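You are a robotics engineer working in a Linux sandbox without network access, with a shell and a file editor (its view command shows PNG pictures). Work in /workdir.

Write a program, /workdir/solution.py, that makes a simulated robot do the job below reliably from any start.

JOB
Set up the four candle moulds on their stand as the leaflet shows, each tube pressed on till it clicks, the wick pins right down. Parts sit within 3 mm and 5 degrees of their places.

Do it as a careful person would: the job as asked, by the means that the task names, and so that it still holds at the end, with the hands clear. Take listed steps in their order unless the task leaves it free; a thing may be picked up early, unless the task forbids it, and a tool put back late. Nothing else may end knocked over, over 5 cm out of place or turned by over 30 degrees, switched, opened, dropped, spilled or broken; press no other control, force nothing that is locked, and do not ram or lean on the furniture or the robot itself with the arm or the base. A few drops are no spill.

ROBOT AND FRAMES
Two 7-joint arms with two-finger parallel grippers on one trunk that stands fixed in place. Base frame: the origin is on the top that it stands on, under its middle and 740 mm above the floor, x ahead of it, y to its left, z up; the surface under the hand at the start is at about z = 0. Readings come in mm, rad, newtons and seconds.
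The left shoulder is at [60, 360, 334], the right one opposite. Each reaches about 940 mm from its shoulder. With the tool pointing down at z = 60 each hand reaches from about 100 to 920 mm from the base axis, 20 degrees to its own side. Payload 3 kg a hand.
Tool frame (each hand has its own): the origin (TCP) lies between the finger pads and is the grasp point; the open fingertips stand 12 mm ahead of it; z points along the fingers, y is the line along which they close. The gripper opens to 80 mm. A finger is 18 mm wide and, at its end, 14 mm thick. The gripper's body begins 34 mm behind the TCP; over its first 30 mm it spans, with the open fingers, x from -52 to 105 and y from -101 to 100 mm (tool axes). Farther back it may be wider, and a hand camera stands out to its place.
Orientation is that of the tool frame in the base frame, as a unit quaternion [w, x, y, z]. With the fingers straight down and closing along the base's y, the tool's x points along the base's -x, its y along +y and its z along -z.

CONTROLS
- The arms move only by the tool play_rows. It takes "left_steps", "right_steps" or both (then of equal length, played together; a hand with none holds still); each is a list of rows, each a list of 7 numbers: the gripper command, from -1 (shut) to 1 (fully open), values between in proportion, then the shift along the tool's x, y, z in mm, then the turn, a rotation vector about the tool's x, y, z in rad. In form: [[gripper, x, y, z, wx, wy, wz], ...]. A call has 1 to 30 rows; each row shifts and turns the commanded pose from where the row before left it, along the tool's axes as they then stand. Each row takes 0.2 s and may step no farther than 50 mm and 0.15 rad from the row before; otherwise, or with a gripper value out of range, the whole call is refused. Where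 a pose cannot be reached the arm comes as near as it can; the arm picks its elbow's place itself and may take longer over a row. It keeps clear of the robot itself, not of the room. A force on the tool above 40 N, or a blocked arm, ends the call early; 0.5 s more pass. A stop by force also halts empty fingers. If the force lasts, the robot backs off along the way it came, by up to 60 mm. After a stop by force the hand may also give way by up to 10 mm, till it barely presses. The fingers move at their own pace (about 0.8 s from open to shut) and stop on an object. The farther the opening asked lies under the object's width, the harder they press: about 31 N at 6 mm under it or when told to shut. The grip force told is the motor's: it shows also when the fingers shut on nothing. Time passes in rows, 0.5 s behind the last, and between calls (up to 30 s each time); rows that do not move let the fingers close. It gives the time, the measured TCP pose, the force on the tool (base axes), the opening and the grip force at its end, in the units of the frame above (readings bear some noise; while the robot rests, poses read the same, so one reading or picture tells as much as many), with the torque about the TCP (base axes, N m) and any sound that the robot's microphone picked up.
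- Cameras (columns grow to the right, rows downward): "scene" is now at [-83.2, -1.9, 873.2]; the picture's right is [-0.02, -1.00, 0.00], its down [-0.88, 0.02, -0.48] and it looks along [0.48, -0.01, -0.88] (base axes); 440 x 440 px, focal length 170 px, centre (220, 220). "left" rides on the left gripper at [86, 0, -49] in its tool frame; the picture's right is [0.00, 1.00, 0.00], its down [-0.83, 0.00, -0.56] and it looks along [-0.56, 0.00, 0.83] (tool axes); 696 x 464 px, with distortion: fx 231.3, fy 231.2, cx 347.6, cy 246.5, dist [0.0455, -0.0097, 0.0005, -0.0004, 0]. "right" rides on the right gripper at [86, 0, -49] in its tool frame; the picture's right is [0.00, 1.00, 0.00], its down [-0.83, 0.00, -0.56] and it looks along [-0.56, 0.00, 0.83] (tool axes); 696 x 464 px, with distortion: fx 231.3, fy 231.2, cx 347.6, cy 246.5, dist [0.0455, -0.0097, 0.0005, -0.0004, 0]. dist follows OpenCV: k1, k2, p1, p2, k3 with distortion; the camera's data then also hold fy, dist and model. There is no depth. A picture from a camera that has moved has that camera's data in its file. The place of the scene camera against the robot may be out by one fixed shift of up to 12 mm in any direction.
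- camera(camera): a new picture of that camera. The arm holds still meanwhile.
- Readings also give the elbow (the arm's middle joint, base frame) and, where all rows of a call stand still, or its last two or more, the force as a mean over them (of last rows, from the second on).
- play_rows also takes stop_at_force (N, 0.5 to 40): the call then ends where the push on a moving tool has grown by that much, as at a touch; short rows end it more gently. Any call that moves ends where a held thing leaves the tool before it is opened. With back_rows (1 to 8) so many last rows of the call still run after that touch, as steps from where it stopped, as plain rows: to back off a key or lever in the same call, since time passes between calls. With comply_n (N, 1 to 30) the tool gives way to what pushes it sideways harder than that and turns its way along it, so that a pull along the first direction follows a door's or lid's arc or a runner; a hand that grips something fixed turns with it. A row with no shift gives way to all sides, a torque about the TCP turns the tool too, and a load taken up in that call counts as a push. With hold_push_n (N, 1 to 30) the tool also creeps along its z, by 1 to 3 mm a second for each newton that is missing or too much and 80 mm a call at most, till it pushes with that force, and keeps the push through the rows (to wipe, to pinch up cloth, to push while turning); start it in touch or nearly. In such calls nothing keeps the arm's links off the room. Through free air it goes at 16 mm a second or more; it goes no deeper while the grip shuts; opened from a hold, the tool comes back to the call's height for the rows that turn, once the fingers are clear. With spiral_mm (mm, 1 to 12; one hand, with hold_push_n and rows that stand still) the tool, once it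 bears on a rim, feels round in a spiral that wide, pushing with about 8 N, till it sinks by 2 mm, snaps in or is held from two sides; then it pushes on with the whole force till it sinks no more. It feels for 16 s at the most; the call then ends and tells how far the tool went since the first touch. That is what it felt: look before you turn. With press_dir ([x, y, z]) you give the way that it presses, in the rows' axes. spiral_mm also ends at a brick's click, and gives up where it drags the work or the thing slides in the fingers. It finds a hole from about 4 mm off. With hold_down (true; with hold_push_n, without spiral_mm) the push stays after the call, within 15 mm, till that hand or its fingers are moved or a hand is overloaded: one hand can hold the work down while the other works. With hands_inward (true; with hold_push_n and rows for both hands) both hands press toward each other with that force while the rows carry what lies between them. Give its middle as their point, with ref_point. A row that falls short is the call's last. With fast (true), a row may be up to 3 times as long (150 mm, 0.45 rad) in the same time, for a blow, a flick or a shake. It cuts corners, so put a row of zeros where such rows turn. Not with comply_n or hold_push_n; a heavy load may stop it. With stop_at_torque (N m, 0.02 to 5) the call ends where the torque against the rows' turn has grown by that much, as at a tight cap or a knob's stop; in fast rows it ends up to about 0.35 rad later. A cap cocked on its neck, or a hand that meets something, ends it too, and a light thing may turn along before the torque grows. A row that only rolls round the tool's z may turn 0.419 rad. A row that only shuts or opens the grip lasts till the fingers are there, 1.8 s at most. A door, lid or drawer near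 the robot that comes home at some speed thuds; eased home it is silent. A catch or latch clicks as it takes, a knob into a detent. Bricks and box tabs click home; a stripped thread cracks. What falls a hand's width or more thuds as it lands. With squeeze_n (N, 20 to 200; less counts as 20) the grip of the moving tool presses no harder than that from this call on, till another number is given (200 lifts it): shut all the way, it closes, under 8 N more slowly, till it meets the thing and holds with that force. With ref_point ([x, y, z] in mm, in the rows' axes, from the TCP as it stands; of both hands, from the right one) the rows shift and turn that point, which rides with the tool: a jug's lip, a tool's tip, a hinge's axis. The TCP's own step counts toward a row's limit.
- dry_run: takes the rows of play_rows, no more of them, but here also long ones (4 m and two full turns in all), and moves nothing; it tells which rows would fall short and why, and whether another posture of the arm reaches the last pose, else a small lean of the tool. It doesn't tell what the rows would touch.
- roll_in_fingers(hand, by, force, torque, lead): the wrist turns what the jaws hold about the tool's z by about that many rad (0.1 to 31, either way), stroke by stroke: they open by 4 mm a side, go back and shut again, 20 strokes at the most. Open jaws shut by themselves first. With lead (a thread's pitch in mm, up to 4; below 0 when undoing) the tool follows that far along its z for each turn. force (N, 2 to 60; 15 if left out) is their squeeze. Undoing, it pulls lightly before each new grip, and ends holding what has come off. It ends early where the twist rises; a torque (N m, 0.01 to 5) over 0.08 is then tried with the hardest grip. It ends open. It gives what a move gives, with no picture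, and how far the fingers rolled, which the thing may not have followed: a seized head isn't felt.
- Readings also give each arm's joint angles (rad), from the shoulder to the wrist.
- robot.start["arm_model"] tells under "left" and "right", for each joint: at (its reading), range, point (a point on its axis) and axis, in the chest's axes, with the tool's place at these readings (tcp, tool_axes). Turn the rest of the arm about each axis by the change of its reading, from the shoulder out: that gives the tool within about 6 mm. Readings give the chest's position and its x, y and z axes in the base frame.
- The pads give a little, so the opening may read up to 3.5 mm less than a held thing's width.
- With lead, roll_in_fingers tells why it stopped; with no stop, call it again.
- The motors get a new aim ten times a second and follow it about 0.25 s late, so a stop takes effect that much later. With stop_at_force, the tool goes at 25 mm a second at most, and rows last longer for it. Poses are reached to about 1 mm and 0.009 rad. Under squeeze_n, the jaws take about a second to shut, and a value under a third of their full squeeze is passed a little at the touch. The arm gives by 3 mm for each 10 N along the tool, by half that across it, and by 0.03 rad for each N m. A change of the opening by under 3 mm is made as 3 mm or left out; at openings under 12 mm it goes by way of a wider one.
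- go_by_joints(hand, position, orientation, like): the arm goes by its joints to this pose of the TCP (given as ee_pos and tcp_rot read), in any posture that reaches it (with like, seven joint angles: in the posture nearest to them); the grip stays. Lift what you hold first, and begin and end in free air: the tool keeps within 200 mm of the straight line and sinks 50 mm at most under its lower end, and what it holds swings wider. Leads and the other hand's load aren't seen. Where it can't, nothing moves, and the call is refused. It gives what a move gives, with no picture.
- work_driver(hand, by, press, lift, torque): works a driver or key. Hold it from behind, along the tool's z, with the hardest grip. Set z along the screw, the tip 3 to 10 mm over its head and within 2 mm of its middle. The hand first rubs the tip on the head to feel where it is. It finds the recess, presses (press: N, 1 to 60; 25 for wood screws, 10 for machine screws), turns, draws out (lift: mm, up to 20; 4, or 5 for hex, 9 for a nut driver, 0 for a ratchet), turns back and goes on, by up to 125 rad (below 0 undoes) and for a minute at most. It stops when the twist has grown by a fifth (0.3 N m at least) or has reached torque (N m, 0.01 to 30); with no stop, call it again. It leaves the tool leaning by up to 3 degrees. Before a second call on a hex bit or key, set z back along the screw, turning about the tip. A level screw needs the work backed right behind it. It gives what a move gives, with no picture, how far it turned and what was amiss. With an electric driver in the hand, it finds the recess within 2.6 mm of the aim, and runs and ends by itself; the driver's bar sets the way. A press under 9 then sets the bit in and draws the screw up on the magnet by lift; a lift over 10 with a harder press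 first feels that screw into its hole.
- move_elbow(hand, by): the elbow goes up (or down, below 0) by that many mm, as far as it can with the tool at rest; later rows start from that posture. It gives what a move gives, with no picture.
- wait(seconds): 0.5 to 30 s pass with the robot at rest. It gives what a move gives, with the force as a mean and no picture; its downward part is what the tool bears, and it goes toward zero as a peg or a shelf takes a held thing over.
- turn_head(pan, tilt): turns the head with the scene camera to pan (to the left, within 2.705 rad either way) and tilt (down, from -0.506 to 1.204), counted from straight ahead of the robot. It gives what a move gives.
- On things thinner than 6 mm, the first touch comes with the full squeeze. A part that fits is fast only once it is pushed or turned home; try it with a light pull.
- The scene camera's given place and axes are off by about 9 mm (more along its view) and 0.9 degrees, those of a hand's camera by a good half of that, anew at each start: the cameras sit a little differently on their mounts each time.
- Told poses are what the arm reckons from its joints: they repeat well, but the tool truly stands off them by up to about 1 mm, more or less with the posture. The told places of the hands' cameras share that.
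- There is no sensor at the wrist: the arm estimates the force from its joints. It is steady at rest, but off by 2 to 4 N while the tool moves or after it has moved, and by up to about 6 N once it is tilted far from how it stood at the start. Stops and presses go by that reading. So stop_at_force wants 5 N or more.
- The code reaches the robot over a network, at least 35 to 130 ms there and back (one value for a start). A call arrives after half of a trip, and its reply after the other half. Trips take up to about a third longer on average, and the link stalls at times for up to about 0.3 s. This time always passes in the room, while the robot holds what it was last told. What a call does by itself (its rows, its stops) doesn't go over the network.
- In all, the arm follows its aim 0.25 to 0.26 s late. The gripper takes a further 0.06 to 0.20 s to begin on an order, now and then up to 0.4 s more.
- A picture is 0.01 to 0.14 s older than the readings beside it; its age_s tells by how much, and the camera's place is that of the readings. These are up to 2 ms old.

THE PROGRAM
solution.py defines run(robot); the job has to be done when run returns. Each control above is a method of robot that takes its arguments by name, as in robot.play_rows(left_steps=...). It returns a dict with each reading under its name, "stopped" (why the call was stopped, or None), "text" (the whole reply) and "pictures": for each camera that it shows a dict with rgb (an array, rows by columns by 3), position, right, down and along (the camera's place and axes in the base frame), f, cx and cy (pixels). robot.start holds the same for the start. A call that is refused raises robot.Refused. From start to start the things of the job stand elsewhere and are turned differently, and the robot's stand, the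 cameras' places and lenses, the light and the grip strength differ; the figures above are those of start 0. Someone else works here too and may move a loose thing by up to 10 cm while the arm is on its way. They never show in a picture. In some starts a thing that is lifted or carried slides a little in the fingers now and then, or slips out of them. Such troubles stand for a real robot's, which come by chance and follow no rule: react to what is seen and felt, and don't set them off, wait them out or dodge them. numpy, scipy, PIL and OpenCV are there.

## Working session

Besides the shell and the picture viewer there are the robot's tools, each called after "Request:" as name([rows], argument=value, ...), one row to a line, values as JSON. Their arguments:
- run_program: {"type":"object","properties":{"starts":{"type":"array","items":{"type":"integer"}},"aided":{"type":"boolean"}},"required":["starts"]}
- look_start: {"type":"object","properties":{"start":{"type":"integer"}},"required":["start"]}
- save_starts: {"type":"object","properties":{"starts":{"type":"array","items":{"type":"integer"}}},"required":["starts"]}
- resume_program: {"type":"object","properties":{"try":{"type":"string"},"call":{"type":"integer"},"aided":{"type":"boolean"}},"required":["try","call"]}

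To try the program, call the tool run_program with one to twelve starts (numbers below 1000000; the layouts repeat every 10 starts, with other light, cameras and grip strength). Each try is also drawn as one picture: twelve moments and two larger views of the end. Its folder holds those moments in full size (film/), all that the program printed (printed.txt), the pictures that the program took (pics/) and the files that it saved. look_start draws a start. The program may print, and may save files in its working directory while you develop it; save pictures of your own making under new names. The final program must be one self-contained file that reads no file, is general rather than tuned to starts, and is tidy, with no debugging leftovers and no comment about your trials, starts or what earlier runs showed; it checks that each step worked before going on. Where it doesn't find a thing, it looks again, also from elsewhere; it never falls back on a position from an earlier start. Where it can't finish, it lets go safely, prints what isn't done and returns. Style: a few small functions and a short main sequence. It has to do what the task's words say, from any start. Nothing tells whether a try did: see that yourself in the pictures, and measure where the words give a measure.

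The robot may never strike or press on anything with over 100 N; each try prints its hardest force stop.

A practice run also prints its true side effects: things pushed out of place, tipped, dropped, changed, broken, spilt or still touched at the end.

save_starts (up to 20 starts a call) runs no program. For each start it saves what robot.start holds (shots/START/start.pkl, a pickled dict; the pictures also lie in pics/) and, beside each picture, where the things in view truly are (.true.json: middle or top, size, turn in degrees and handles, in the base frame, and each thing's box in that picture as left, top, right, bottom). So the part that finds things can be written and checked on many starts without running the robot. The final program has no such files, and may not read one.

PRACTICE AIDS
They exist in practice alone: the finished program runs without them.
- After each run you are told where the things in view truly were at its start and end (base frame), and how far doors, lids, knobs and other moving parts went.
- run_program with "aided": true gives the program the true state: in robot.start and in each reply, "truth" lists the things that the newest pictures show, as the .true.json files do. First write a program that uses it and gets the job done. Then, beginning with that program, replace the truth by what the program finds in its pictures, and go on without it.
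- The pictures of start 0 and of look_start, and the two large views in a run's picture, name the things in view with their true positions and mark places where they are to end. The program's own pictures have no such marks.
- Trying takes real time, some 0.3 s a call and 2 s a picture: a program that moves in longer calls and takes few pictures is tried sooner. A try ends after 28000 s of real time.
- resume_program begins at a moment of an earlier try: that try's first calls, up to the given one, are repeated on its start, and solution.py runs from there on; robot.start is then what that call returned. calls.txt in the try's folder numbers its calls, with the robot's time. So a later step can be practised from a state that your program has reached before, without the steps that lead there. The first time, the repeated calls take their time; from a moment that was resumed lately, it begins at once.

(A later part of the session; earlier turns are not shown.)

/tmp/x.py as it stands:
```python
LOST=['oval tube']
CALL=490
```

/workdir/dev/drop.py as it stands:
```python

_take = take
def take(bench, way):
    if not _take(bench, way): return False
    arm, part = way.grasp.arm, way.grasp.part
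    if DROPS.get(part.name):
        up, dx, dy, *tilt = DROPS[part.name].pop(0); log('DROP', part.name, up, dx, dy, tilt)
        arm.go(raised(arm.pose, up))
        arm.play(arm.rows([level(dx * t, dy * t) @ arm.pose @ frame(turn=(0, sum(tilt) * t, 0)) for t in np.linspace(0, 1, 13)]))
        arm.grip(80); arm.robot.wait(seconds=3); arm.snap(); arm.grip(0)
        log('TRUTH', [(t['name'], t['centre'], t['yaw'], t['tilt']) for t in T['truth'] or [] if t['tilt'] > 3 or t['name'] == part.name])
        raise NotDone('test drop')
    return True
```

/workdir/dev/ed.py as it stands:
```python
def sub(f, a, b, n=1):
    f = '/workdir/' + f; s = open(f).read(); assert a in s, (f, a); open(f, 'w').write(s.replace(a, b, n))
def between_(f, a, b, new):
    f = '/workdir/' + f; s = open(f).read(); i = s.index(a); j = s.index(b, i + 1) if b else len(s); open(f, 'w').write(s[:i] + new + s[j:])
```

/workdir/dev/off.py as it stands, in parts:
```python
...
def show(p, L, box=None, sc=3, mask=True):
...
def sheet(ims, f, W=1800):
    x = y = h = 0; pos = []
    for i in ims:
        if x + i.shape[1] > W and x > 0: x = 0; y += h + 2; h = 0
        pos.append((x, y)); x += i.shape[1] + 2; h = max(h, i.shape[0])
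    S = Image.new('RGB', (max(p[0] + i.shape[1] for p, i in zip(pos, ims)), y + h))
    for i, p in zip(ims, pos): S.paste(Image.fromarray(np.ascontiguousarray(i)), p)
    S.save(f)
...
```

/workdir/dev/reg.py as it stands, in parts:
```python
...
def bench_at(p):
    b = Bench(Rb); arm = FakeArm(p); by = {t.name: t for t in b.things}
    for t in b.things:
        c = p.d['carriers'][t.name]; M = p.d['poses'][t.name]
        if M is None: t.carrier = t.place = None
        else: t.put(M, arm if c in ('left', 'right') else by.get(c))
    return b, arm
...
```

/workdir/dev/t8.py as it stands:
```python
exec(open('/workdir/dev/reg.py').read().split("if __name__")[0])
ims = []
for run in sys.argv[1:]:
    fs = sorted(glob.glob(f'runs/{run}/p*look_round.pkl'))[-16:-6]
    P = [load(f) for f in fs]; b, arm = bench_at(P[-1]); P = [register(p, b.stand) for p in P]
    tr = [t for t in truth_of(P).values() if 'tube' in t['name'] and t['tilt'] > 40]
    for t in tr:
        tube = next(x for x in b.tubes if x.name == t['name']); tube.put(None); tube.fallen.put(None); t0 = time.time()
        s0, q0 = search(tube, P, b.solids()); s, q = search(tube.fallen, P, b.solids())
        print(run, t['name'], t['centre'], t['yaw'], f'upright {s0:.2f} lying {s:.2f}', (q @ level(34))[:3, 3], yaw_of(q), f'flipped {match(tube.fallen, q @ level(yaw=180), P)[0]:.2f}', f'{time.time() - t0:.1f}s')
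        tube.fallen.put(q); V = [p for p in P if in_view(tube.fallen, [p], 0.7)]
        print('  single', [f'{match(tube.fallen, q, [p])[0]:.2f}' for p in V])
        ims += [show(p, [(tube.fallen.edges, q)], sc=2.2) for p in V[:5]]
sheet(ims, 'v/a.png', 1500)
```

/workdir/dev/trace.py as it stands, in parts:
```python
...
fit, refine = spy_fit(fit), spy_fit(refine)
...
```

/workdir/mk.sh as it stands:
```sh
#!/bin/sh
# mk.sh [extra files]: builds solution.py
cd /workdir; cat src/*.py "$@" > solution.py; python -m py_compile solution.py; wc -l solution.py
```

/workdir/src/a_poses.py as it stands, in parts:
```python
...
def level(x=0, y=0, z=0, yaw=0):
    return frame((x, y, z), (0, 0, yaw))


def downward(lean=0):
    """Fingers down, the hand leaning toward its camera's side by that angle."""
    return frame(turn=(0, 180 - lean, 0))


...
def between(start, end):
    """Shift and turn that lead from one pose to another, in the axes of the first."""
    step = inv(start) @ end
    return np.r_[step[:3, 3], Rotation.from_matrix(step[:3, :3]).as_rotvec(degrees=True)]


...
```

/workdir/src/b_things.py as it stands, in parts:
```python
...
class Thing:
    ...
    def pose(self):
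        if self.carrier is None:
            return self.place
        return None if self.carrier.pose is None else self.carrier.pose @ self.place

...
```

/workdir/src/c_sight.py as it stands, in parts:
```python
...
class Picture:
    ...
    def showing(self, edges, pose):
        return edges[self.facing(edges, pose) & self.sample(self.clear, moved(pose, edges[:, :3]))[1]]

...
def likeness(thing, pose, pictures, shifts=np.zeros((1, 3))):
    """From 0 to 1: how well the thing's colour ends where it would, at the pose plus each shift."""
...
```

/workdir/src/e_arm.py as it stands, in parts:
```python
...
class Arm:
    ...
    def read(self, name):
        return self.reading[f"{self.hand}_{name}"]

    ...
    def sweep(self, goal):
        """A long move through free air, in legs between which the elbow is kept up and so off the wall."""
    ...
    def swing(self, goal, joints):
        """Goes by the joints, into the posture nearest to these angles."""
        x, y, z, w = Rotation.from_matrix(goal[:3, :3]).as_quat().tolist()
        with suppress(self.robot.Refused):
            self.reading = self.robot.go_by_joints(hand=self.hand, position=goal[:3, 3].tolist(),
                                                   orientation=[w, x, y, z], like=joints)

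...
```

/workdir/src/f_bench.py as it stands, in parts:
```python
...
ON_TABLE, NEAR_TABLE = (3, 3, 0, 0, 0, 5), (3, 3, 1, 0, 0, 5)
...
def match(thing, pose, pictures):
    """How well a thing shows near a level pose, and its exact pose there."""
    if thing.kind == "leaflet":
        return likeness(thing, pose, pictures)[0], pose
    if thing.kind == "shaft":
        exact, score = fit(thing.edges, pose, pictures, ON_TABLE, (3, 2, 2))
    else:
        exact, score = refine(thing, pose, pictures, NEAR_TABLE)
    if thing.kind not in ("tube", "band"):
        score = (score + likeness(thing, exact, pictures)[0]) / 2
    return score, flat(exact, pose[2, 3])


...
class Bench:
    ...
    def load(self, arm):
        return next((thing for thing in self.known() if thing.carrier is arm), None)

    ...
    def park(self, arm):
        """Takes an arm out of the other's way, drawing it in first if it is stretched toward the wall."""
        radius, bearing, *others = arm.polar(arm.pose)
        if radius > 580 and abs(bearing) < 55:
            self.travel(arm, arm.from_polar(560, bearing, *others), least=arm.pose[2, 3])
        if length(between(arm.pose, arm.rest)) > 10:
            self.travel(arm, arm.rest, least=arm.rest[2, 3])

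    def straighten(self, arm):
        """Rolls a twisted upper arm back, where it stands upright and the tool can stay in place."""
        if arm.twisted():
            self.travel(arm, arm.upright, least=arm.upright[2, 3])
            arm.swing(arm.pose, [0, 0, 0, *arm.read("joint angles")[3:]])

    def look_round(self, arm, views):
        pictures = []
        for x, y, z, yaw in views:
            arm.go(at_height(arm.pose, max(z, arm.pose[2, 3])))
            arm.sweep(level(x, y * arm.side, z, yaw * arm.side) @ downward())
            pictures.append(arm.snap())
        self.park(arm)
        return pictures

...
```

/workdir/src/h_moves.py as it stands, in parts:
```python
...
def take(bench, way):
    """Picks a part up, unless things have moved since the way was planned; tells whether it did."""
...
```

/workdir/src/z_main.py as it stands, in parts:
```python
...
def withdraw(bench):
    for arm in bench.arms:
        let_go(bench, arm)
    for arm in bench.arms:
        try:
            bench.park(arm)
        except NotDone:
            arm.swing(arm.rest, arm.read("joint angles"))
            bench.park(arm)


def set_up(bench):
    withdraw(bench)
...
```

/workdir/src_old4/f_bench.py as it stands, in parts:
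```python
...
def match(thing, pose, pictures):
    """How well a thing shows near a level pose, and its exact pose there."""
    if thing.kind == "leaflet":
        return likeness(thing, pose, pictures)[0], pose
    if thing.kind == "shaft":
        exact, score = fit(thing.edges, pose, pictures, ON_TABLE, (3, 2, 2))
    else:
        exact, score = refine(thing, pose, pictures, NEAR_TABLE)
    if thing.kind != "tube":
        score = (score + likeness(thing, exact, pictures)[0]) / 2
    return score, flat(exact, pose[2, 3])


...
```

```bash
cd /workdir; cut -c1-230 runs/035_start133/log.txt | head -75
```

```text
   0.0 #490  withdraw 
 530.7 #491   grip left 72.80 => 72.70
 532.5 #493   grip right 14.00 => 14.00
 538.1 #497  survey 
 606.5 #551   FOUND fallen oval tube's band [ 339.9 -247.6    0. ]@174.0 None [('0.08', 'oval ', 'None'), ('0.63', 'falle', 'None'), ('0.17', 'oval ', 'stand')]
 606.5 #555  carry_out  <fallen oval tube's band left cost 20 lean 20 shift 8 askew -0 [ 332.  -246.7   24.4]@174.0 -> [410. 490. 400.]@-0.0 ASIDE>
 610.6 #556   grip left 67.79 => 67.70
 622.3 #564   fit10 match fallen oval tube's band [-0.  -0.9 -0.5  0.   0.   0.4] agree 0.66 [ 340.  -246.7   -0.5]@174.5
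 625.2 #566  RAISED in carry_out NotDone("the fallen oval tube's band was not seen")
 625.2 #566  withdraw 
 627.2 #567   grip left 81.70 => 79.70
 630.1 #569   grip right 28.00 => 27.90
 639.8 #575  survey 
 709.9 #630   FOUND fallen oval tube's band [ 339.8 -247.5    0. ]@174.0 None [('0.04', 'oval ', 'None'), ('0.63', 'falle', 'None'), ('0.19', 'oval ', 'stand')]
 709.9 #634  carry_out  <fallen oval tube's band right cost 20 lean 20 shift 8 askew -0 [ 331.8 -246.7   24.4]@174.0 -> [ 410. -490.  400.]@-0.0 ASIDE>
 714.4 #635   grip right 67.79 => 68.00
 722.0 #640   fit22 match fallen oval tube's band [-0.2 -1.8 -0.1  0.   0.   0.7] agree 0.54 [ 340.2 -245.7   -0.1]@174.7
 723.8 #642  RAISED in carry_out NotDone("the fallen oval tube's band was not seen")
 723.8 #642  withdraw 
 725.2 #643   grip left 93.70 => 79.70
 727.0 #645   grip right 82.00 => 80.00
 736.4 #650  survey 
 808.5 #706   FOUND fallen oval tube's band [ 339.8 -247.6    0. ]@174.0 None [('0.04', 'oval ', 'None'), ('0.66', 'falle', 'None'), ('0.18', 'oval ', 'stand')]
 808.5 #710  carry_out  <fallen oval tube's band left cost 31 lean 20 shift 16 askew -0 [ 323.9 -245.9   24.4]@174.0 -> [410. 490. 400.]@-0.0 ASIDE>
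 812.7 #711   grip left 67.79 => 67.70
 823.5 #719   fit34 match fallen oval tube's band [ 0.  -0.9 -0.6  0.   0.   0.8] agree 0.69 [ 339.9 -246.6   -0.6]@174.8
 825.5 #721  RAISED in carry_out NotDone("the fallen oval tube's band was not seen")
 825.5 #721  withdraw 
 828.3 #722   grip left 81.70 => 79.70
 830.8 #724   grip right 94.00 => 80.00
 841.3 #730  survey 
 907.3 #782   FOUND fallen oval tube's band [ 339.8 -247.7    0. ]@173.9 None [('0.04', 'oval ', 'None'), ('0.65', 'falle', 'None'), ('0.16', 'oval ', 'stand')]
 907.3 #786  carry_out  <fallen oval tube's band right cost 31 lean 20 shift 16 askew -0 [ 323.9 -246.    24.4]@173.9 -> [ 410. -490.  400.]@-0.0 ASIDE>
 912.0 #787   grip right 67.79 => 68.00
 919.9 #792   fit46 match fallen oval tube's band [-0.3 -1.6  0.   0.   0.   0.8] agree 0.56 [ 340.3 -246.1    0. ]@174.7
 921.9 #794  RAISED in carry_out NotDone("the fallen oval tube's band was not seen")
 921.9 #794  withdraw 
 923.1 #795   grip left 93.70 => 79.70
 924.9 #797   grip right 82.00 => 80.00
 933.1 #801  survey 
1003.4 #858   FOUND fallen oval tube's band [ 339.8 -247.8    0. ]@173.9 None [('0.04', 'oval ', 'None'), ('0.65', 'falle', 'None'), ('0.18', 'oval ', 'stand')]
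1003.4 #862  carry_out  <fallen oval tube's band left cost 31 lean 10 shift 8 askew -0 [ 331.9 -246.9   23.4]@173.9 -> [410. 490. 400.]@-0.0 ASIDE>
1007.1 #863   grip left 67.79 => 67.70
1017.4 #871   fit58 match fallen oval tube's band [-0.1 -1.  -0.6  0.   0.   0.9] agree 0.83 [ 340.  -246.8   -0.6]@174.8
1019.4 #873   fit59 match fallen oval tube's band [ 0.4 -0.2 -0.   0.   0.  -0.3] agree 0.68 [ 339.7 -246.6   -0. ]@174.5
1024.4 #876   grip left 0 => 52.80
1025.6 #877   hand_over  left (0, 8, 10)
1040.0 #886    grip right 68.19 => 68.00
1054.4 #896    grip right 0 => 53.00
1055.4 #897    grip left 67.79 => 67.90
1069.5 #907   hand_over => right (90, 0, 0)
1071.8 #941   deliver  <oval tube right cost 37 lean -0 shift 0 askew 90 [ 410.3 -491.5  399.7]@0.0 -> [ 480. -440.   71.]@-45.0 ASIDE>
1078.8 #944    fit60 weigh [-0.1  1.2  0.5 -0.6  0.1  0. ] [ 481.3 -440.4   48.8]@-135.1 ([482.0, -441.0], 47.0, -141.0, 3)
1081.3 #946     ~ [478.9, -438.0, 72.6] [-0.2, -0.2, 2.0] 53.0 stopped in row 5 (right hand): touch
1081.3 #946    lower => 2.10
1082.5 #947    grip right 68.19 => 68.10
1083.5 #950  carry_out  <oval tube right cost 18 lean -10 shift 0 askew -0 [ 480.4 -439.4   72.4]@45.0 -> [ 306.  -103.5   99.4]@95.5>
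1085.0 #951   grip right 52.25 => 52.10
1089.3 #955   fit61 match oval tube [-1.1 -0.5 -0.4  0.   0.  -6.3] agree 0.96 [ 480.8 -438.3   -0.4]@-141.3 ([480.0, -439.0, 40.0], -141.0, 0, 0.0)
1089.3 #957  carry_out  <oval tube right cost 18 lean -10 shift 0 askew -0 [ 480.8 -438.3   72.4]@38.7 -> [ 306.  -103.5   99.4]@95.5>
1090.6 #958   grip right 52.25 => 52.10
1092.2 #961   fit62 match oval tube [-0.   0.3 -0.5  0.   0.  -0.1] agree 0.95 [ 481.  -438.5   -0.5]@-141.4 ([480.0, -439.0, 40.0], -141.0, 0, 0.0)
1093.5 #963   fit63 match oval tube [ 0.4 -0.3 -0.5  0.   0.   0.1] agree 0.97 [ 480.5 -438.5   -0.5]@-141.3 ([480.0, -439.0, 40.0], -141.0, 0, 0.0)
1097.7 #966   grip right 0 => 37.40
1098.8 #967   deliver  <oval tube right cost 18 lean -10 shift 0 askew -0 [ 480.8 -438.3   72.4]@38.7 -> [ 306.  -103.5   99.4]@95.5>
1103.8 #972    fit64 weigh [ 0.3 -0.7  0.  -0.1 -0.4  0.1] [ 306.5 -102.5  147.5]@95.5 ([306.0, -103.0], 148.0, -85.0, 1)
1103.8 #972    fit64 locate_stand stand [-1.9 -0.   0.1  0.  -0.   0. ] agree 0.88 [295.4   5.9   0.1]@-84.4 ([295.0, 4.0, 70.0], -84.0, 0, 0.0)
1105.2 #974    fit65 weigh [-0.1 -0.3  0.  -0.   0.   0. ] [ 306.1 -102.4   49.7]@95.8 ([305.0, -102.0], 50.0, -84.0, 0)
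1105.2 #974    fit65 locate_stand stand [ 0.6  0.3 -0.  -0.   0.  -0.1] agree 0.79 [295.8   5.3  -0. ]@-84.6 ([295.0, 4.0, 70.0], -84.0, 0, 0.0)
1108.1 #976     ~ [305.8, -101.2, 99.6] [0.6, -0.4, 2.1] 37.4 heard: snap stopped in row 6 (right hand): touch
1108.1 #976    lower => 0.32
1108.9 #977    press => True
1109.9 #978    grip right 52.25 => 52.50
1117.3 #986  DRY 1 {'l9O': 1}
1117.3 #986  carry_out  <wick bar right cost 37 lean -10 shift -60 askew -0 [ 160.1 -100.3   16.4]@89.9 -> [301.5 -54.5 138.4]@95.4>
```

```bash
cd /workdir; cat > dev/t9.py <<'EOF'
exec(open('/workdir/dev/reg.py').read().split("if __name__")[0])
ims = []
for f in sorted(sum((glob.glob(f'runs/{g}/p*take.pkl') for g in sys.argv[1:]), [])):
    p = load(f); n = [k for k, M in p.d['poses'].items() if k.endswith('band') and M is not None]
    if not n: continue
    b, arm = bench_at(p); t = next(x.fallen for x in b.tubes if x.fallen.name == n[0]); q = p.d['poses'][n[0]]
    s, r = match(t, q, [p]); e, ag = fit(t.edges, q, [p], NEAR_TABLE, (3, 2, 2))
    print(f.split('/')[1][:3], p.name, f'z {arm.pose[2,3]:.0f} score {s:.2f} plain {ag:.2f} like {likeness(t, r, [p])[0]:.2f}', between(q, r), len(p.showing(t.edges, q)))
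    if arm.pose[2, 3] < 150: ims.append(show(p, [(t.edges, r)], sc=1.6))
sheet(ims[:10], 'v/a.png', 1500)
EOF
python dev/t9.py 035_start133
```

```text
035 p010_left_take.pkl z 249 score 0.66 plain 0.64 like 1.00 [-0.02 -0.85  0.    0.    0.    0.44] 70
035 p011_left_take.pkl z 64 score 0.38 plain 0.63 like 0.82 [ 0.29 -0.5   0.    0.    0.    0.31] 105
035 p022_right_take.pkl z 204 score 0.54 plain 0.54 like 0.99 [-0.19 -1.84  0.    0.    0.    0.73] 70
035 p023_right_take.pkl z 65 score 0.27 plain 0.59 like 0.73 [-0.14 -0.22  0.    0.    0.    3.37] 112
035 p034_left_take.pkl z 249 score 0.69 plain 0.74 like 1.00 [ 0.01 -0.91  0.    0.    0.    0.8 ] 70
035 p035_left_take.pkl z 65 score 0.27 plain 0.70 like 0.71 [-0.1  -1.44  0.    0.    0.    3.82] 102
035 p046_right_take.pkl z 206 score 0.56 plain 0.54 like 1.00 [-0.29 -1.62  0.    0.    0.    0.78] 70
035 p047_right_take.pkl z 64 score 0.32 plain 0.44 like 0.79 [ 0.2  -0.24  0.    0.    0.    1.24] 108
035 p058_left_take.pkl z 245 score 0.83 plain 0.83 like 1.00 [-0.08 -1.02  0.    0.    0.    0.95] 70
035 p059_left_take.pkl z 64 score 0.68 plain 0.65 like 0.89 [ 0.36 -0.17  0.    0.    0.   -0.34] 95
```

View /workdir/v/a.png

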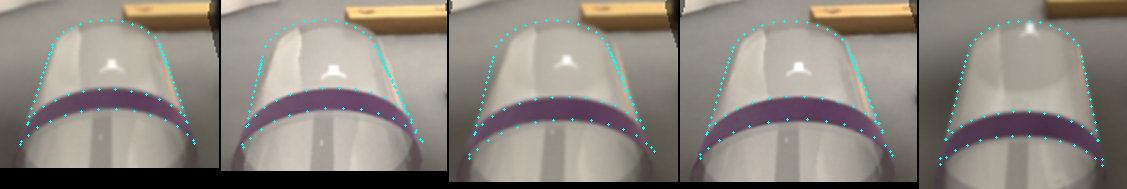

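```bash
cd /workdir; cat > /tmp/e.py <<'EOF'
exec(open('/workdir/dev/ed.py').read())
sub('src/f_bench.py', '''    if thing.kind == "shaft":
        exact, score = fit(thing.edges, pose, pictures, ON_TABLE, (3, 2, 2))''', '''    if thing.kind in ("shaft", "band"):
        exact, score = fit(thing.edges, pose, pictures, ON_TABLE, (3, 3, 2, 2))''')
sub('src/f_bench.py', '''    if thing.kind not in ("tube", "band"):
''', '''    if thing.kind != "tube":
''')
EOF
python /tmp/e.py; python dev/t8.py 034_start133 034_start136; python dev/t9.py 035_start133
ls runs/034_start13*/state_* | tr '\n' ' ' | sed 's/runs.034_start//g' | cut -c1-1500; grep -h "carry_out  <round tube\|carry_out  <square tube\|carry_out  <hexagonal tube" runs/034_start130/log.txt runs/034_start131/log.txt| cut -c1-150
```

```text
034_start133 oval tube [305.0, -243.0, 19.0] -96.0 upright 0.03 lying 0.74 [ 306.01 -243.94    0.  ] 173.90243398295695 flipped 0.56 0.5s
  single ['0.70', '0.79', '0.59', '0.76', '0.72', '0.82', '0.69']
034_start136 oval tube [390.0, -166.0, 19.0] -105.0 upright 0.14 lying 0.84 [ 391.5  -163.91    0.  ] -14.212564266659632 flipped 0.63 0.5s
  single ['0.78', '0.88', '0.77', '0.78', '0.91', '0.77', '0.99', '0.81']
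035 p010_left_take.pkl z 249 score 0.82 plain 0.64 like 0.99 [-0.22 -0.8   0.    0.    0.    0.26] 70
035 p011_left_take.pkl z 64 score 0.66 plain 0.63 like 0.81 [ 0.81 -0.42  0.    0.    0.    0.02] 105
035 p022_right_take.pkl z 204 score 0.77 plain 0.54 like 0.99 [-0.25 -1.56  0.    0.    0.    0.18] 70
035 p023_right_take.pkl z 65 score 0.58 plain 0.59 like 0.77 [-0.75  0.97  0.    0.    0.   -0.25] 112
035 p034_left_take.pkl z 249 score 0.84 plain 0.74 like 1.00 [-0.21 -0.92  0.    0.    0.    0.59] 70
035 p035_left_take.pkl z 65 score 0.68 plain 0.70 like 0.85 [-0.49 -0.15  0.    0.    0.    0.06] 102
035 p046_right_take.pkl z 206 score 0.78 plain 0.54 like 1.00 [-0.27 -1.46  0.    0.    0.    0.51] 70
035 p047_right_take.pkl z 64 score 0.64 plain 0.44 like 0.82 [-0.69  0.15  0.    0.    0.    0.07] 108
035 p058_left_take.pkl z 245 score 0.89 plain 0.83 like 1.00 [-0.26 -0.94  0.    0.    0.    0.49] 70
035 p059_left_take.pkl z 64 score 0.79 plain 0.65 like 0.89 [ 0.38 -0.14  0.    0.    0.   -0.37] 95
130/state_130.py 130/state_154.py 130/state_217.py 130/state_251.py 130/state_286.py 130/state_354.py 130/state_375.py 130/state_485.py 130/state_557.py 130/state_585.py 130/state_609.py 130/state_633.py 130/state_657.py 130/state_66.py 130/state_96.py 131/state_133.py 131/state_187.py 131/state_212.py 131/state_262.py 131/state_294.py 131/state_330.py 131/state_367.py 131/state_393.py 131/state_421.py 131/state_446.py 131/state_471.py 131/state_495.py 131/state_69.py 131/state_99.py 132/state_124.py 132/state_188.py 132/state_245.py 132/state_280.py 132/state_317.py 132/state_371.py 132/state_402.py 132/state_426.py 132/state_450.py 132/state_478.py 132/state_502.py 132/state_526.py 132/state_67.py 132/state_94.py 133/state_128.py 133/state_148.py 133/state_155.py 133/state_186.py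 133/state_251.py 133/state_278.py 133/state_339.py 133/state_371.py 133/state_408.py 133/state_442.py 133/state_478.py 133/state_70.py 134/state_157.py 134/state_179.py 134/state_185.py 134/state_213.py 134/state_277.py 134/state_305.py 134/state_364.py 134/state_495.py 134/state_520.py 134/state_550.py 134/state_585.py 134/state_615.py 134/state_642.py 134/state_670.py 134/state_69.py 134/state_694.py 134/state_718.py 134/state_744.py 135/state_145.py 135/state_167.py 135/state_199.py 135/state_209.py 135/state_215.py 135/state_277.py 135/state_336.py 135/state_410.py 135/state_441.py 135/state_471.py 135/state_507.py 135/state_533.py 135/state_566.py 135/state_591.py 135/state_620.py 135/state_64
 223.3 #217  carry_out  <round tube left cost 35 lean 20 shift 0 askew -0 [ 190.8 -281.5   73.4]@-163.8 -> [316.9 141.4  99.9]@137.2>
 279.7 #251  carry_out  <square tube right cost 21 lean -10 shift 0 askew -0 [ 363.7 -337.2   72.4]@-21.3 -> [319.1  69.7  99.6]@92.1>
 317.7 #286  carry_out  <hexagonal tube left cost 18 lean -0 shift 0 askew -0 [ 225.7 -177.6   71. ]@-26.4 -> [321.8  -2.6  97.6]@-87.6>
 293.0 #262  carry_out  <round tube right cost 46 lean 45 shift 0 askew -0 [ 147.6 -242.5   73.8]@-126.5 -> [316.8 146.6 100.5]@112.3>
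 334.5 #294  carry_out  <square tube right cost 15 lean -0 shift 0 askew -0 [ 453.5 -273.4   71. ]@-7.7 -> [307.2  75.7  97.9]@83.0>
 375.1 #330  carry_out  <hexagonal tube left cost 17 lean -0 shift 0 askew -0 [ 277.8 -226.4   71. ]@-42.7 -> [297.    4.3  97.9]@-97.3>
```

```bash
cd /workdir; printf "DROPS={'round tube':[(10,0,0,-50)],'square tube':[(10,0,0,-50)],'hexagonal tube':[(10,0,0,-50)]}\nSTOP='hexagonal tube'\n" > /tmp/x.py; ./mk.sh dev/trace.py runs/034_start130/state_217.py dev/drop.py /tmp/x.py
```

```text
1357 solution.py
```

Request:
resume_program(try="034_start130", call=217, aided=true)

```text
start 130: the program ran to its end; ended at 607 s after 392 calls; force stops 0; side effects: none; picture: runs/036_start130/film.png
truly, at the start (base frame, mm): candle mould stand middle [322.0, 34.0, 70.0], turned -88.0 degrees; round foot middle [466.0, 178.0, 13.0], turned -63.0 degrees; square foot middle [297.0, 291.0, 13.0], turned -84.0 degrees; hexagonal foot middle [345.0, 366.0, 13.0], turned -77.0 degrees; oval foot middle [412.0, 369.0, 13.0], turned -86.0 degrees; wick bar middle [203.0, 129.0, 7.0], turned -95.0 degrees; wick pin middle [564.0, 365.0, 77.0], turned -122.0 degrees; wick pin middle [543.0, 331.0, 77.0], turned -122.0 degrees; wick pin middle [522.0, 296.0, 77.0], turned -122.0 degrees; wick pin middle [501.0, 262.0, 77.0], turned -122.0 degrees; round tube middle [192.0, -282.0, 40.0], turned -105.0 degrees; square tube middle [365.0, -338.0, 40.0], turned -111.0 degrees; hexagonal tube middle [227.0, -177.0, 40.0], turned -87.0 degrees; oval tube middle [246.0, -287.0, 40.0], turned -84.0 degrees; leaflet middle [552.0, -106.0, 133.0], turned -89.0 degrees; pin block middle [531.0, 313.0, 25.0], turned -122.0 degrees
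truly, at the end (base frame, mm): candle mould stand middle [322.0, 34.0, 70.0], turned -88.0 degrees; round foot middle [317.0, 142.0, 24.0], turned 179.0 degrees; square foot middle [320.0, 69.0, 24.0], turned 93.0 degrees; hexagonal foot middle [323.0, -3.0, 24.0], turned -147.0 degrees; oval foot middle [326.0, -74.0, 24.0], turned -88.0 degrees; wick bar middle [203.0, 129.0, 7.0], turned -95.0 degrees; wick pin middle [564.0, 365.0, 77.0], turned -122.0 degrees; wick pin middle [543.0, 331.0, 77.0], turned -122.0 degrees; wick pin middle [522.0, 296.0, 77.0], turned -122.0 degrees; wick pin middle [501.0, 262.0, 77.0], turned -122.0 degrees; round tube middle [317.0, 142.0, 67.0], turned -130.0 degrees; square tube middle [364.0, -340.0, 21.0], turned -108.0 degrees; hexagonal tube middle [227.0, -177.0, 40.0], turned -87.0 degrees; oval tube middle [246.0, -287.0, 40.0], turned -84.0 degrees; pin block middle [531.0, 313.0, 25.0], turned -122.0 degrees; square candle middle [660.0, -510.0, 41.0], turned -70.0 degrees
Trouble: test drop.
Trouble: test drop.
Trouble: the left hand did not get where it should.
Trouble: the left hand did not get where it should.
Trouble: the left hand did not get where it should.
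Trouble: the left hand did not get where it should.
Trouble: the left hand did not get where it should.
Trouble: the left hand did not get where it should.
Not set up: wick bar, square tube, hexagonal tube, oval tube, round mould's pin, square mould's pin, hexagonal mould's pin, oval mould's pin.
```

```bash
cd /workdir; grep -v "grip \|withdraw\|locate_stand\|lower\|survey $" runs/036_start130/log.txt | cut -c1-210 | head -75
```

```text
   0.0 #252  DRY 7 {'r8O': 3, 'r10B': 1, 'r11B': 3}
   0.0 #252  carry_out  <round tube left cost 35 lean 20 shift 0 askew -0 [ 190.8 -281.5   73.4]@-163.8 -> [316.9 141.4  99.9]@137.2>
 268.9 #259   fit0 match round tube [ 0.7 -0.  -0.1  0.   0.   0. ] agree 0.91 [ 190.2 -281.2   -0.1]@151.2 ([192.0, -282.0, 40.0], -105.0, 0, 0.0)
 270.6 #261   fit1 match round tube [-0.3  0.3  0.4  0.   0.   0. ] agree 0.70 [ 190.4 -281.5    0.4]@151.2 ([192.0, -282.0, 40.0], -105.0, 0, 0.0)
 276.6 #265   DROP round tube 10 0 0 [-50]
 287.4 #271   TRUTH [('round tube', [162.0, -287.0, 40.0], -110.0, 0)]
 287.4 #271  RAISED in carry_out NotDone('test drop')
 373.2 #336   FOUND round tube [ 160.9 -286.3    0. ]@126.5 None [('0.77', 'round', 'None'), ('0.19', 'falle', 'None'), ('0.17', 'round', 'stand')]
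 373.2 #432  DRY 45 {'r10B': 1, 'r11B': 3, 'r20B': 1, 'r21B': 1, 'r22B': 1, 'l11O': 2, 'l8O': 19, 'l12B': 9, 'l11B': 8}
 373.2 #432  carry_out  <round tube left cost 98 lean 45 shift -6 askew -0 [ 165.7 -282.7   73.8]@-143.5 -> [ 163.  -114.8   73.8]@-120.0 ASIDE>
 421.9 #443   fit14 match round tube [-0.4  0.6  0.1  0.   0.   1.1] agree 0.69 [ 160.6 -286.9    0.1]@127.6 ([162.0, -287.0, 40.0], -110.0, 0, 0.0)
 428.0 #447   deliver  <round tube left cost 98 lean 45 shift -6 askew -0 [ 165.7 -282.7   73.8]@-143.5 -> [ 163.  -114.8   73.8]@-120.0 ASIDE>
 431.6 #451    fit15 weigh [-1.5 -0.6  0.3 -0.3  0.4  0.1] [ 159.  -118.8   63.9]@-119.9 ([160.0, -119.0], 64.0, -88.0, 1)
 434.5 #453     ~ [162.6, -116.0, 73.3] [1.9, -1.8, -0.2] 46.6 stopped in row 5 (left hand): touch
 436.4 #457  carry_out  <round tube left cost 24 lean -20 shift 0 askew -0 [ 159.9 -120.3   73.4]@-15.0 -> [316.9 141.4  99.9]@-57.8>
 444.5 #463   fit16 match round tube [-0.5  0.2 -0.3  0.   0.   0. ] agree 0.99 [ 160.4 -120.    -0.3]@-120.0 ([161.0, -121.0, 40.0], -88.0, 0, 0.0)
 446.1 #465   fit17 match round tube [-0.1 -0.2 -0.2  0.   0.  -0. ] agree 0.97 [ 160.2 -119.8   -0.2]@-120.0 ([161.0, -121.0, 40.0], -88.0, 0, 0.0)
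 452.3 #469   deliver  <round tube left cost 24 lean -20 shift 0 askew -0 [ 159.9 -120.3   73.4]@-15.0 -> [316.9 141.4  99.9]@-57.8>
 455.8 #473    fit18 weigh [ 1.5 -0.   0.2  0.  -0.4  0. ] [317.1 139.6  59.1]@-57.5 ([317.0, 140.0], 59.0, -130.0, 0)
 456.8 #475    fit19 weigh [-0.3  0.1  0.2  0.1  0.2  0.1] [317.3 142.3  48.5]@-57.9 ([317.0, 142.0], 48.0, -130.0, 1)
 459.7 #477     ~ [315.9, 141.5, 101.9] [-1.8, -1.9, 0.0] 47.3 stopped in row 6 (left hand): touch
 462.8 #481     ~ [316.1, 141.8, 100.2] [-3.1, -0.3, 17.3] 47.3 heard: snap
 463.6 #482    press => True
 473.7 #492  carry_out  <square tube right cost 21 lean -10 shift 0 askew -0 [ 363.7 -337.2   72.4]@-21.3 -> [319.3  69.8  99.1]@92.2>
 480.4 #498   fit20 match square tube [ 0.4  0.1 -0.2  0.   0.   0. ] agree 0.96 [ 363.6 -337.6   -0.2]@-111.3 ([365.0, -338.0, 40.0], -111.0, 0, 0.0)
 481.8 #500   fit21 match square tube [ 0.3  0.4 -0.7  0.   0.  -0.1] agree 0.95 [ 363.8 -338.    -0.7]@-111.4 ([365.0, -338.0, 40.0], -111.0, 0, 0.0)
 487.8 #504   DROP square tube 10 0 0 [-50]
 500.0 #510   TRUTH [('square tube', [364.0, -340.0, 21.0], -108.0, 90)]
 500.0 #510  RAISED in carry_out NotDone('test drop')
 506.7 #517   GO FAILED right [ 363.5 -338.1  123.4]@-21.3 [12.7 -0.  16.3 -0.  -0.  -0. ] [-0.965, -0.922, 1.955, 2.922, 2.517, 0.295, -0.969] [0.4, -0.6, 1.2] ["right hand out of reach, approached as far as t
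 506.7 #517   swing right [ 410. -490.  400.]@-0.0 (-0.96, -0.92, 1.96, 2.92, 2.52, 0.29)
 517.6 #526   GO FAILED left [250.  40. 340.]@0.0 [-123.   -11.1   -0.3   -0.     0.   -57.1] [0.246, -0.328, 0.531, 2.353, 0.185, 1.082, 1.662] [1.7, -0.9, -0.8] ['left hand out of reach, approached as far as 
 517.6 #526  RAISED in survey NotDone('the left hand did not get where it should')
 535.0 #541   GO FAILED left [250.  40. 340.]@0.0 [-123.4  -10.9   -0.8    0.5    0.   -56.5] [0.243, -0.335, 0.532, 2.358, 0.194, 1.073, 1.646] [0.5, -0.7, -1.5] ['left hand out of reach, approached as far as 
 535.0 #541  RAISED in survey NotDone('the left hand did not get where it should')
 551.8 #556   GO FAILED left [250.  40. 340.]@0.0 [-122.9  -10.6   -0.6    0.2    0.4  -57. ] [0.234, -0.333, 0.539, 2.354, 0.197, 1.082, 1.649] [1.0, -1.0, -2.2] ['left hand out of reach, approached as far as 
 551.8 #556  RAISED in survey NotDone('the left hand did not get where it should')
 567.6 #571   GO FAILED left [250.  40. 340.]@0.0 [-123.   -10.1   -0.2   -0.    -0.1  -57. ] [0.232, -0.333, 0.543, 2.354, 0.19, 1.082, 1.655] [2.1, -0.3, -1.4] ['left hand out of reach, approached as far as t
 567.6 #571  RAISED in survey NotDone('the left hand did not get where it should')
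 584.0 #586   GO FAILED left [250.  40. 340.]@0.0 [-122.9  -10.2   -1.1    0.5    0.2  -57.1] [0.264, -0.332, 0.51, 2.36, 0.19, 1.077, 1.658] [-1.1, -1.2, -0.5] ['left hand out of reach, approached as far as th
 584.0 #586  RAISED in survey NotDone('the left hand did not get where it should')
 599.1 #601   GO FAILED left [250.  40. 340.]@0.0 [-123.4  -10.5   -1.8    0.4    0.1  -56.5] [0.271, -0.328, 0.504, 2.354, 0.183, 1.079, 1.653] [0.3, -0.3, -0.7] ['left hand out of reach, approached as far as 
 599.1 #601  RAISED in survey NotDone('the left hand did not get where it should')
 607.2 #609  END 51.946725343 elbow y 473.9
```

```bash
cd /workdir; grep -m1 "GO FAILED left" runs/036_start130/log.txt | cut -c150-500; awk '$1>=503 && $1<=521' runs/036_start130/elbow.txt | cut -c1-170
cat > /tmp/e.py <<'EOF'
exec(open('/workdir/dev/ed.py').read())
sub('src/z_main.py', '''            arm.swing(arm.rest, arm.read("joint angles"))
            bench.park(arm)
''', '''            arm.swing(arm.rest, arm.read("joint angles"))
    for arm in bench.arms:
        bench.straighten(arm)
        bench.park(arm)
''')
sub('src/f_bench.py', '''            arm.sweep(level(x, y * arm.side, z, yaw * arm.side) @ downward())
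''', '''            with suppress(NotDone):      # as near as the arm gets will do
                arm.sweep(level(x, y * arm.side, z, yaw * arm.side) @ downward())
''')
EOF
python /tmp/e.py; ls runs/036_start130/state*; tail -n +500 runs/036_start130/calls.txt | head -14 | cut -c1-100
```

```text
, -0.9, -0.8] ['left hand out of reach, approached as far as the arm can: row 1 (row 1: the arm would meet the other arm; short by 10.0 mm and 0.07 rad)']
503 play_rows right [363.3, -337.8, 72.7] [148.3, -354.0, 649.1] [0.0, 0.017, 0.073, 2.906, 0.195, 0.384, 0.26]
504 play_rows right [363.4, -337.7, 92.8] [121.1, -354.0, 655.0] [-0.002, -0.068, 0.072, 2.915, 0.176, 0.461, 0.278]
505 play_rows right [363.6, -337.8, 103.0] [107.0, -353.9, 657.2] [-0.005, -0.112, 0.072, 2.918, 0.168, 0.501, 0.284]
506 play_rows right [363.5, -338.2, 102.8] [-31.0, -94.0, 500.9] [-0.965, -0.92, 1.953, 2.922, 2.515, 0.295, -0.969]
507 play_rows right [363.5, -338.2, 102.8] [-31.0, -94.0, 500.9] [-0.963, -0.92, 1.953, 2.922, 2.517, 0.295, -0.969]
508 wait right [363.5, -338.2, 102.8] [-31.0, -94.0, 500.9] [-0.963, -0.92, 1.953, 2.922, 2.517, 0.295, -0.969]
510 play_rows right [363.5, -338.1, 102.7] [-31.0, -94.0, 500.9] [-0.965, -0.922, 1.955, 2.922, 2.517, 0.295, -0.969]
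511 play_rows left [409.7, 490.1, 399.6] [-64.1, 410.1, 632.0] [0.138, -0.646, -0.405, 2.456, -0.25, 1.297, -0.126]
512 play_rows left [409.7, 490.1, 399.6] [-64.1, 410.1, 632.0] [0.138, -0.646, -0.405, 2.456, -0.25, 1.297, -0.127]
513 wait right [363.5, -338.1, 102.7] [-31.0, -94.0, 500.9] [-0.965, -0.922, 1.955, 2.922, 2.517, 0.295, -0.969]
514 play_rows right [363.6, -338.1, 102.7] [-31.0, -94.0, 500.9] [-0.965, -0.922, 1.955, 2.922, 2.517, 0.295, -0.969]
515 play_rows right [363.5, -338.1, 102.7] [-31.0, -94.0, 500.9] [-0.965, -0.922, 1.955, 2.922, 2.517, 0.295, -0.969]
516 move_elbow right [363.5, -338.1, 102.7] [-31.0, -94.0, 500.9] [-0.965, -0.922, 1.955, 2.922, 2.517, 0.295, -0.969]
517 play_rows right [363.5, -338.1, 102.7] [-31.0, -94.0, 500.9] [-0.965, -0.922, 1.955, 2.922, 2.517, 0.295, -0.969]
518 go_by_joints right [409.7, -490.0, 400.1] [220.0, -93.1, 433.9] [-1.902, -1.417, 0.888, 2.354, 0.956, 1.908, -1.279]
519 play_rows left [409.7, 490.1, 399.5] [-64.1, 410.1, 632.0] [0.138, -0.646, -0.405, 2.456, -0.25, 1.297, -0.127]
520 move_elbow left [409.7, 490.1, 399.4] [-60.0, 389.1, 636.1] [0.028, -0.623, -0.318, 2.459, -0.192, 1.283, -0.18]
521 play_rows left [462.0, 348.5, 380.2] [-14.0, 369.9, 652.3] [0.086, -0.485, -0.049, 2.433, -0.028, 1.189, 0.405]
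runs/036_start130/state_252.py
runs/036_start130/state_432.py
runs/036_start130/state_457.py
runs/036_start130/state_492.py
500 481.9 s camera
501 482.8 s play_rows
502 484.9 s play_rows
503 486.4 s play_rows
504 487.8 s play_rows
505 488.5 s play_rows
506 493.6 s play_rows
507 494.8 s play_rows
508 498.3 s wait
509 498.4 s camera
510 500.0 s play_rows
511 501.0 s play_rows
512 501.7 s play_rows
513 503.3 s wait
```

```bash
cd /workdir; cat > /tmp/e.py <<'EOF'
exec(open('/workdir/dev/ed.py').read())
sub('src/z_main.py', '''arm.swing(arm.rest, arm.read("joint angles"))''', '''arm.swing(arm.upright, arm.read("joint angles"))''')
EOF
python /tmp/e.py; printf "DROPS={'hexagonal tube':[(10,0,0,55)]}\nSTOP='hexagonal tube'\nLOST=['square tube']\nCALL=510\n" > /tmp/x.py; ./mk.sh dev/trace.py runs/036_start130/state_492.py dev/drop.py /tmp/x.py
```

```text
1362 solution.py
```

Request:
resume_program(try="036_start130", call=510, aided=true)

```text
start 130: the program ran to its end; ended at 1560 s after 1094 calls; force stops 0; side effects: none; picture: runs/037_start130/film.png
truly, at the start (base frame, mm): candle mould stand middle [322.0, 34.0, 70.0], turned -88.0 degrees; round foot middle [466.0, 178.0, 13.0], turned -63.0 degrees; square foot middle [297.0, 291.0, 13.0], turned -84.0 degrees; hexagonal foot middle [345.0, 366.0, 13.0], turned -77.0 degrees; oval foot middle [412.0, 369.0, 13.0], turned -86.0 degrees; wick bar middle [203.0, 129.0, 7.0], turned -95.0 degrees; wick pin middle [564.0, 365.0, 77.0], turned -122.0 degrees; wick pin middle [543.0, 331.0, 77.0], turned -122.0 degrees; wick pin middle [522.0, 296.0, 77.0], turned -122.0 degrees; wick pin middle [501.0, 262.0, 77.0], turned -122.0 degrees; round tube middle [192.0, -282.0, 40.0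], turned -105.0 degrees; square tube middle [365.0, -338.0, 40.0], turned -111.0 degrees; hexagonal tube middle [227.0, -177.0, 40.0], turned -87.0 degrees; oval tube middle [246.0, -287.0, 40.0], turned -84.0 degrees; leaflet middle [552.0, -106.0, 133.0], turned -89.0 degrees; pin block middle [531.0, 313.0, 25.0], turned -122.0 degrees
truly, at the end (base frame, mm): candle mould stand middle [322.0, 34.0, 70.0], turned -88.0 degrees; round foot middle [317.0, 142.0, 24.0], turned 179.0 degrees; square foot middle [320.0, 69.0, 24.0], turned 93.0 degrees; hexagonal foot middle [323.0, -3.0, 24.0], turned -147.0 degrees; oval foot middle [326.0, -74.0, 24.0], turned -88.0 degrees; wick bar middle [203.0, 129.0, 7.0], turned -95.0 degrees; wick pin middle [564.0, 365.0, 77.0], turned -122.0 degrees; wick pin middle [543.0, 331.0, 77.0], turned -122.0 degrees; wick pin middle [522.0, 296.0, 77.0], turned -122.0 degrees; wick pin middle [501.0, 262.0, 77.0], turned -122.0 degrees; round tube middle [317.0, 142.0, 67.0], turned -130.0 degrees; square tube middle [320.0, 69.0, 67.0], turned -177.0 degrees; hexagonal tube middle [552.0, -389.0, 22.0], turned 105.0 degrees; oval tube middle [326.0, -74.0, 67.0], turned -88.0 degrees; pin block middle [531.0, 313.0, 25.0], turned -122.0 degrees; square candle middle [660.0, -510.0, 41.0], turned -70.0 degrees
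Trouble: test drop.
Trouble: a part slipped out of the right hand.
Trouble: there is no way to move the hexagonal tube.
Trouble: there is no way to move the hexagonal tube.
Trouble: there is no way to move the hexagonal tube.
Trouble: there is no way to move the hexagonal tube.
Trouble: there is no way to move the hexagonal tube.
Trouble: there is no way to move the hexagonal tube.
Not set up: wick bar, hexagonal tube, round mould's pin, square mould's pin, hexagonal mould's pin, oval mould's pin.
```

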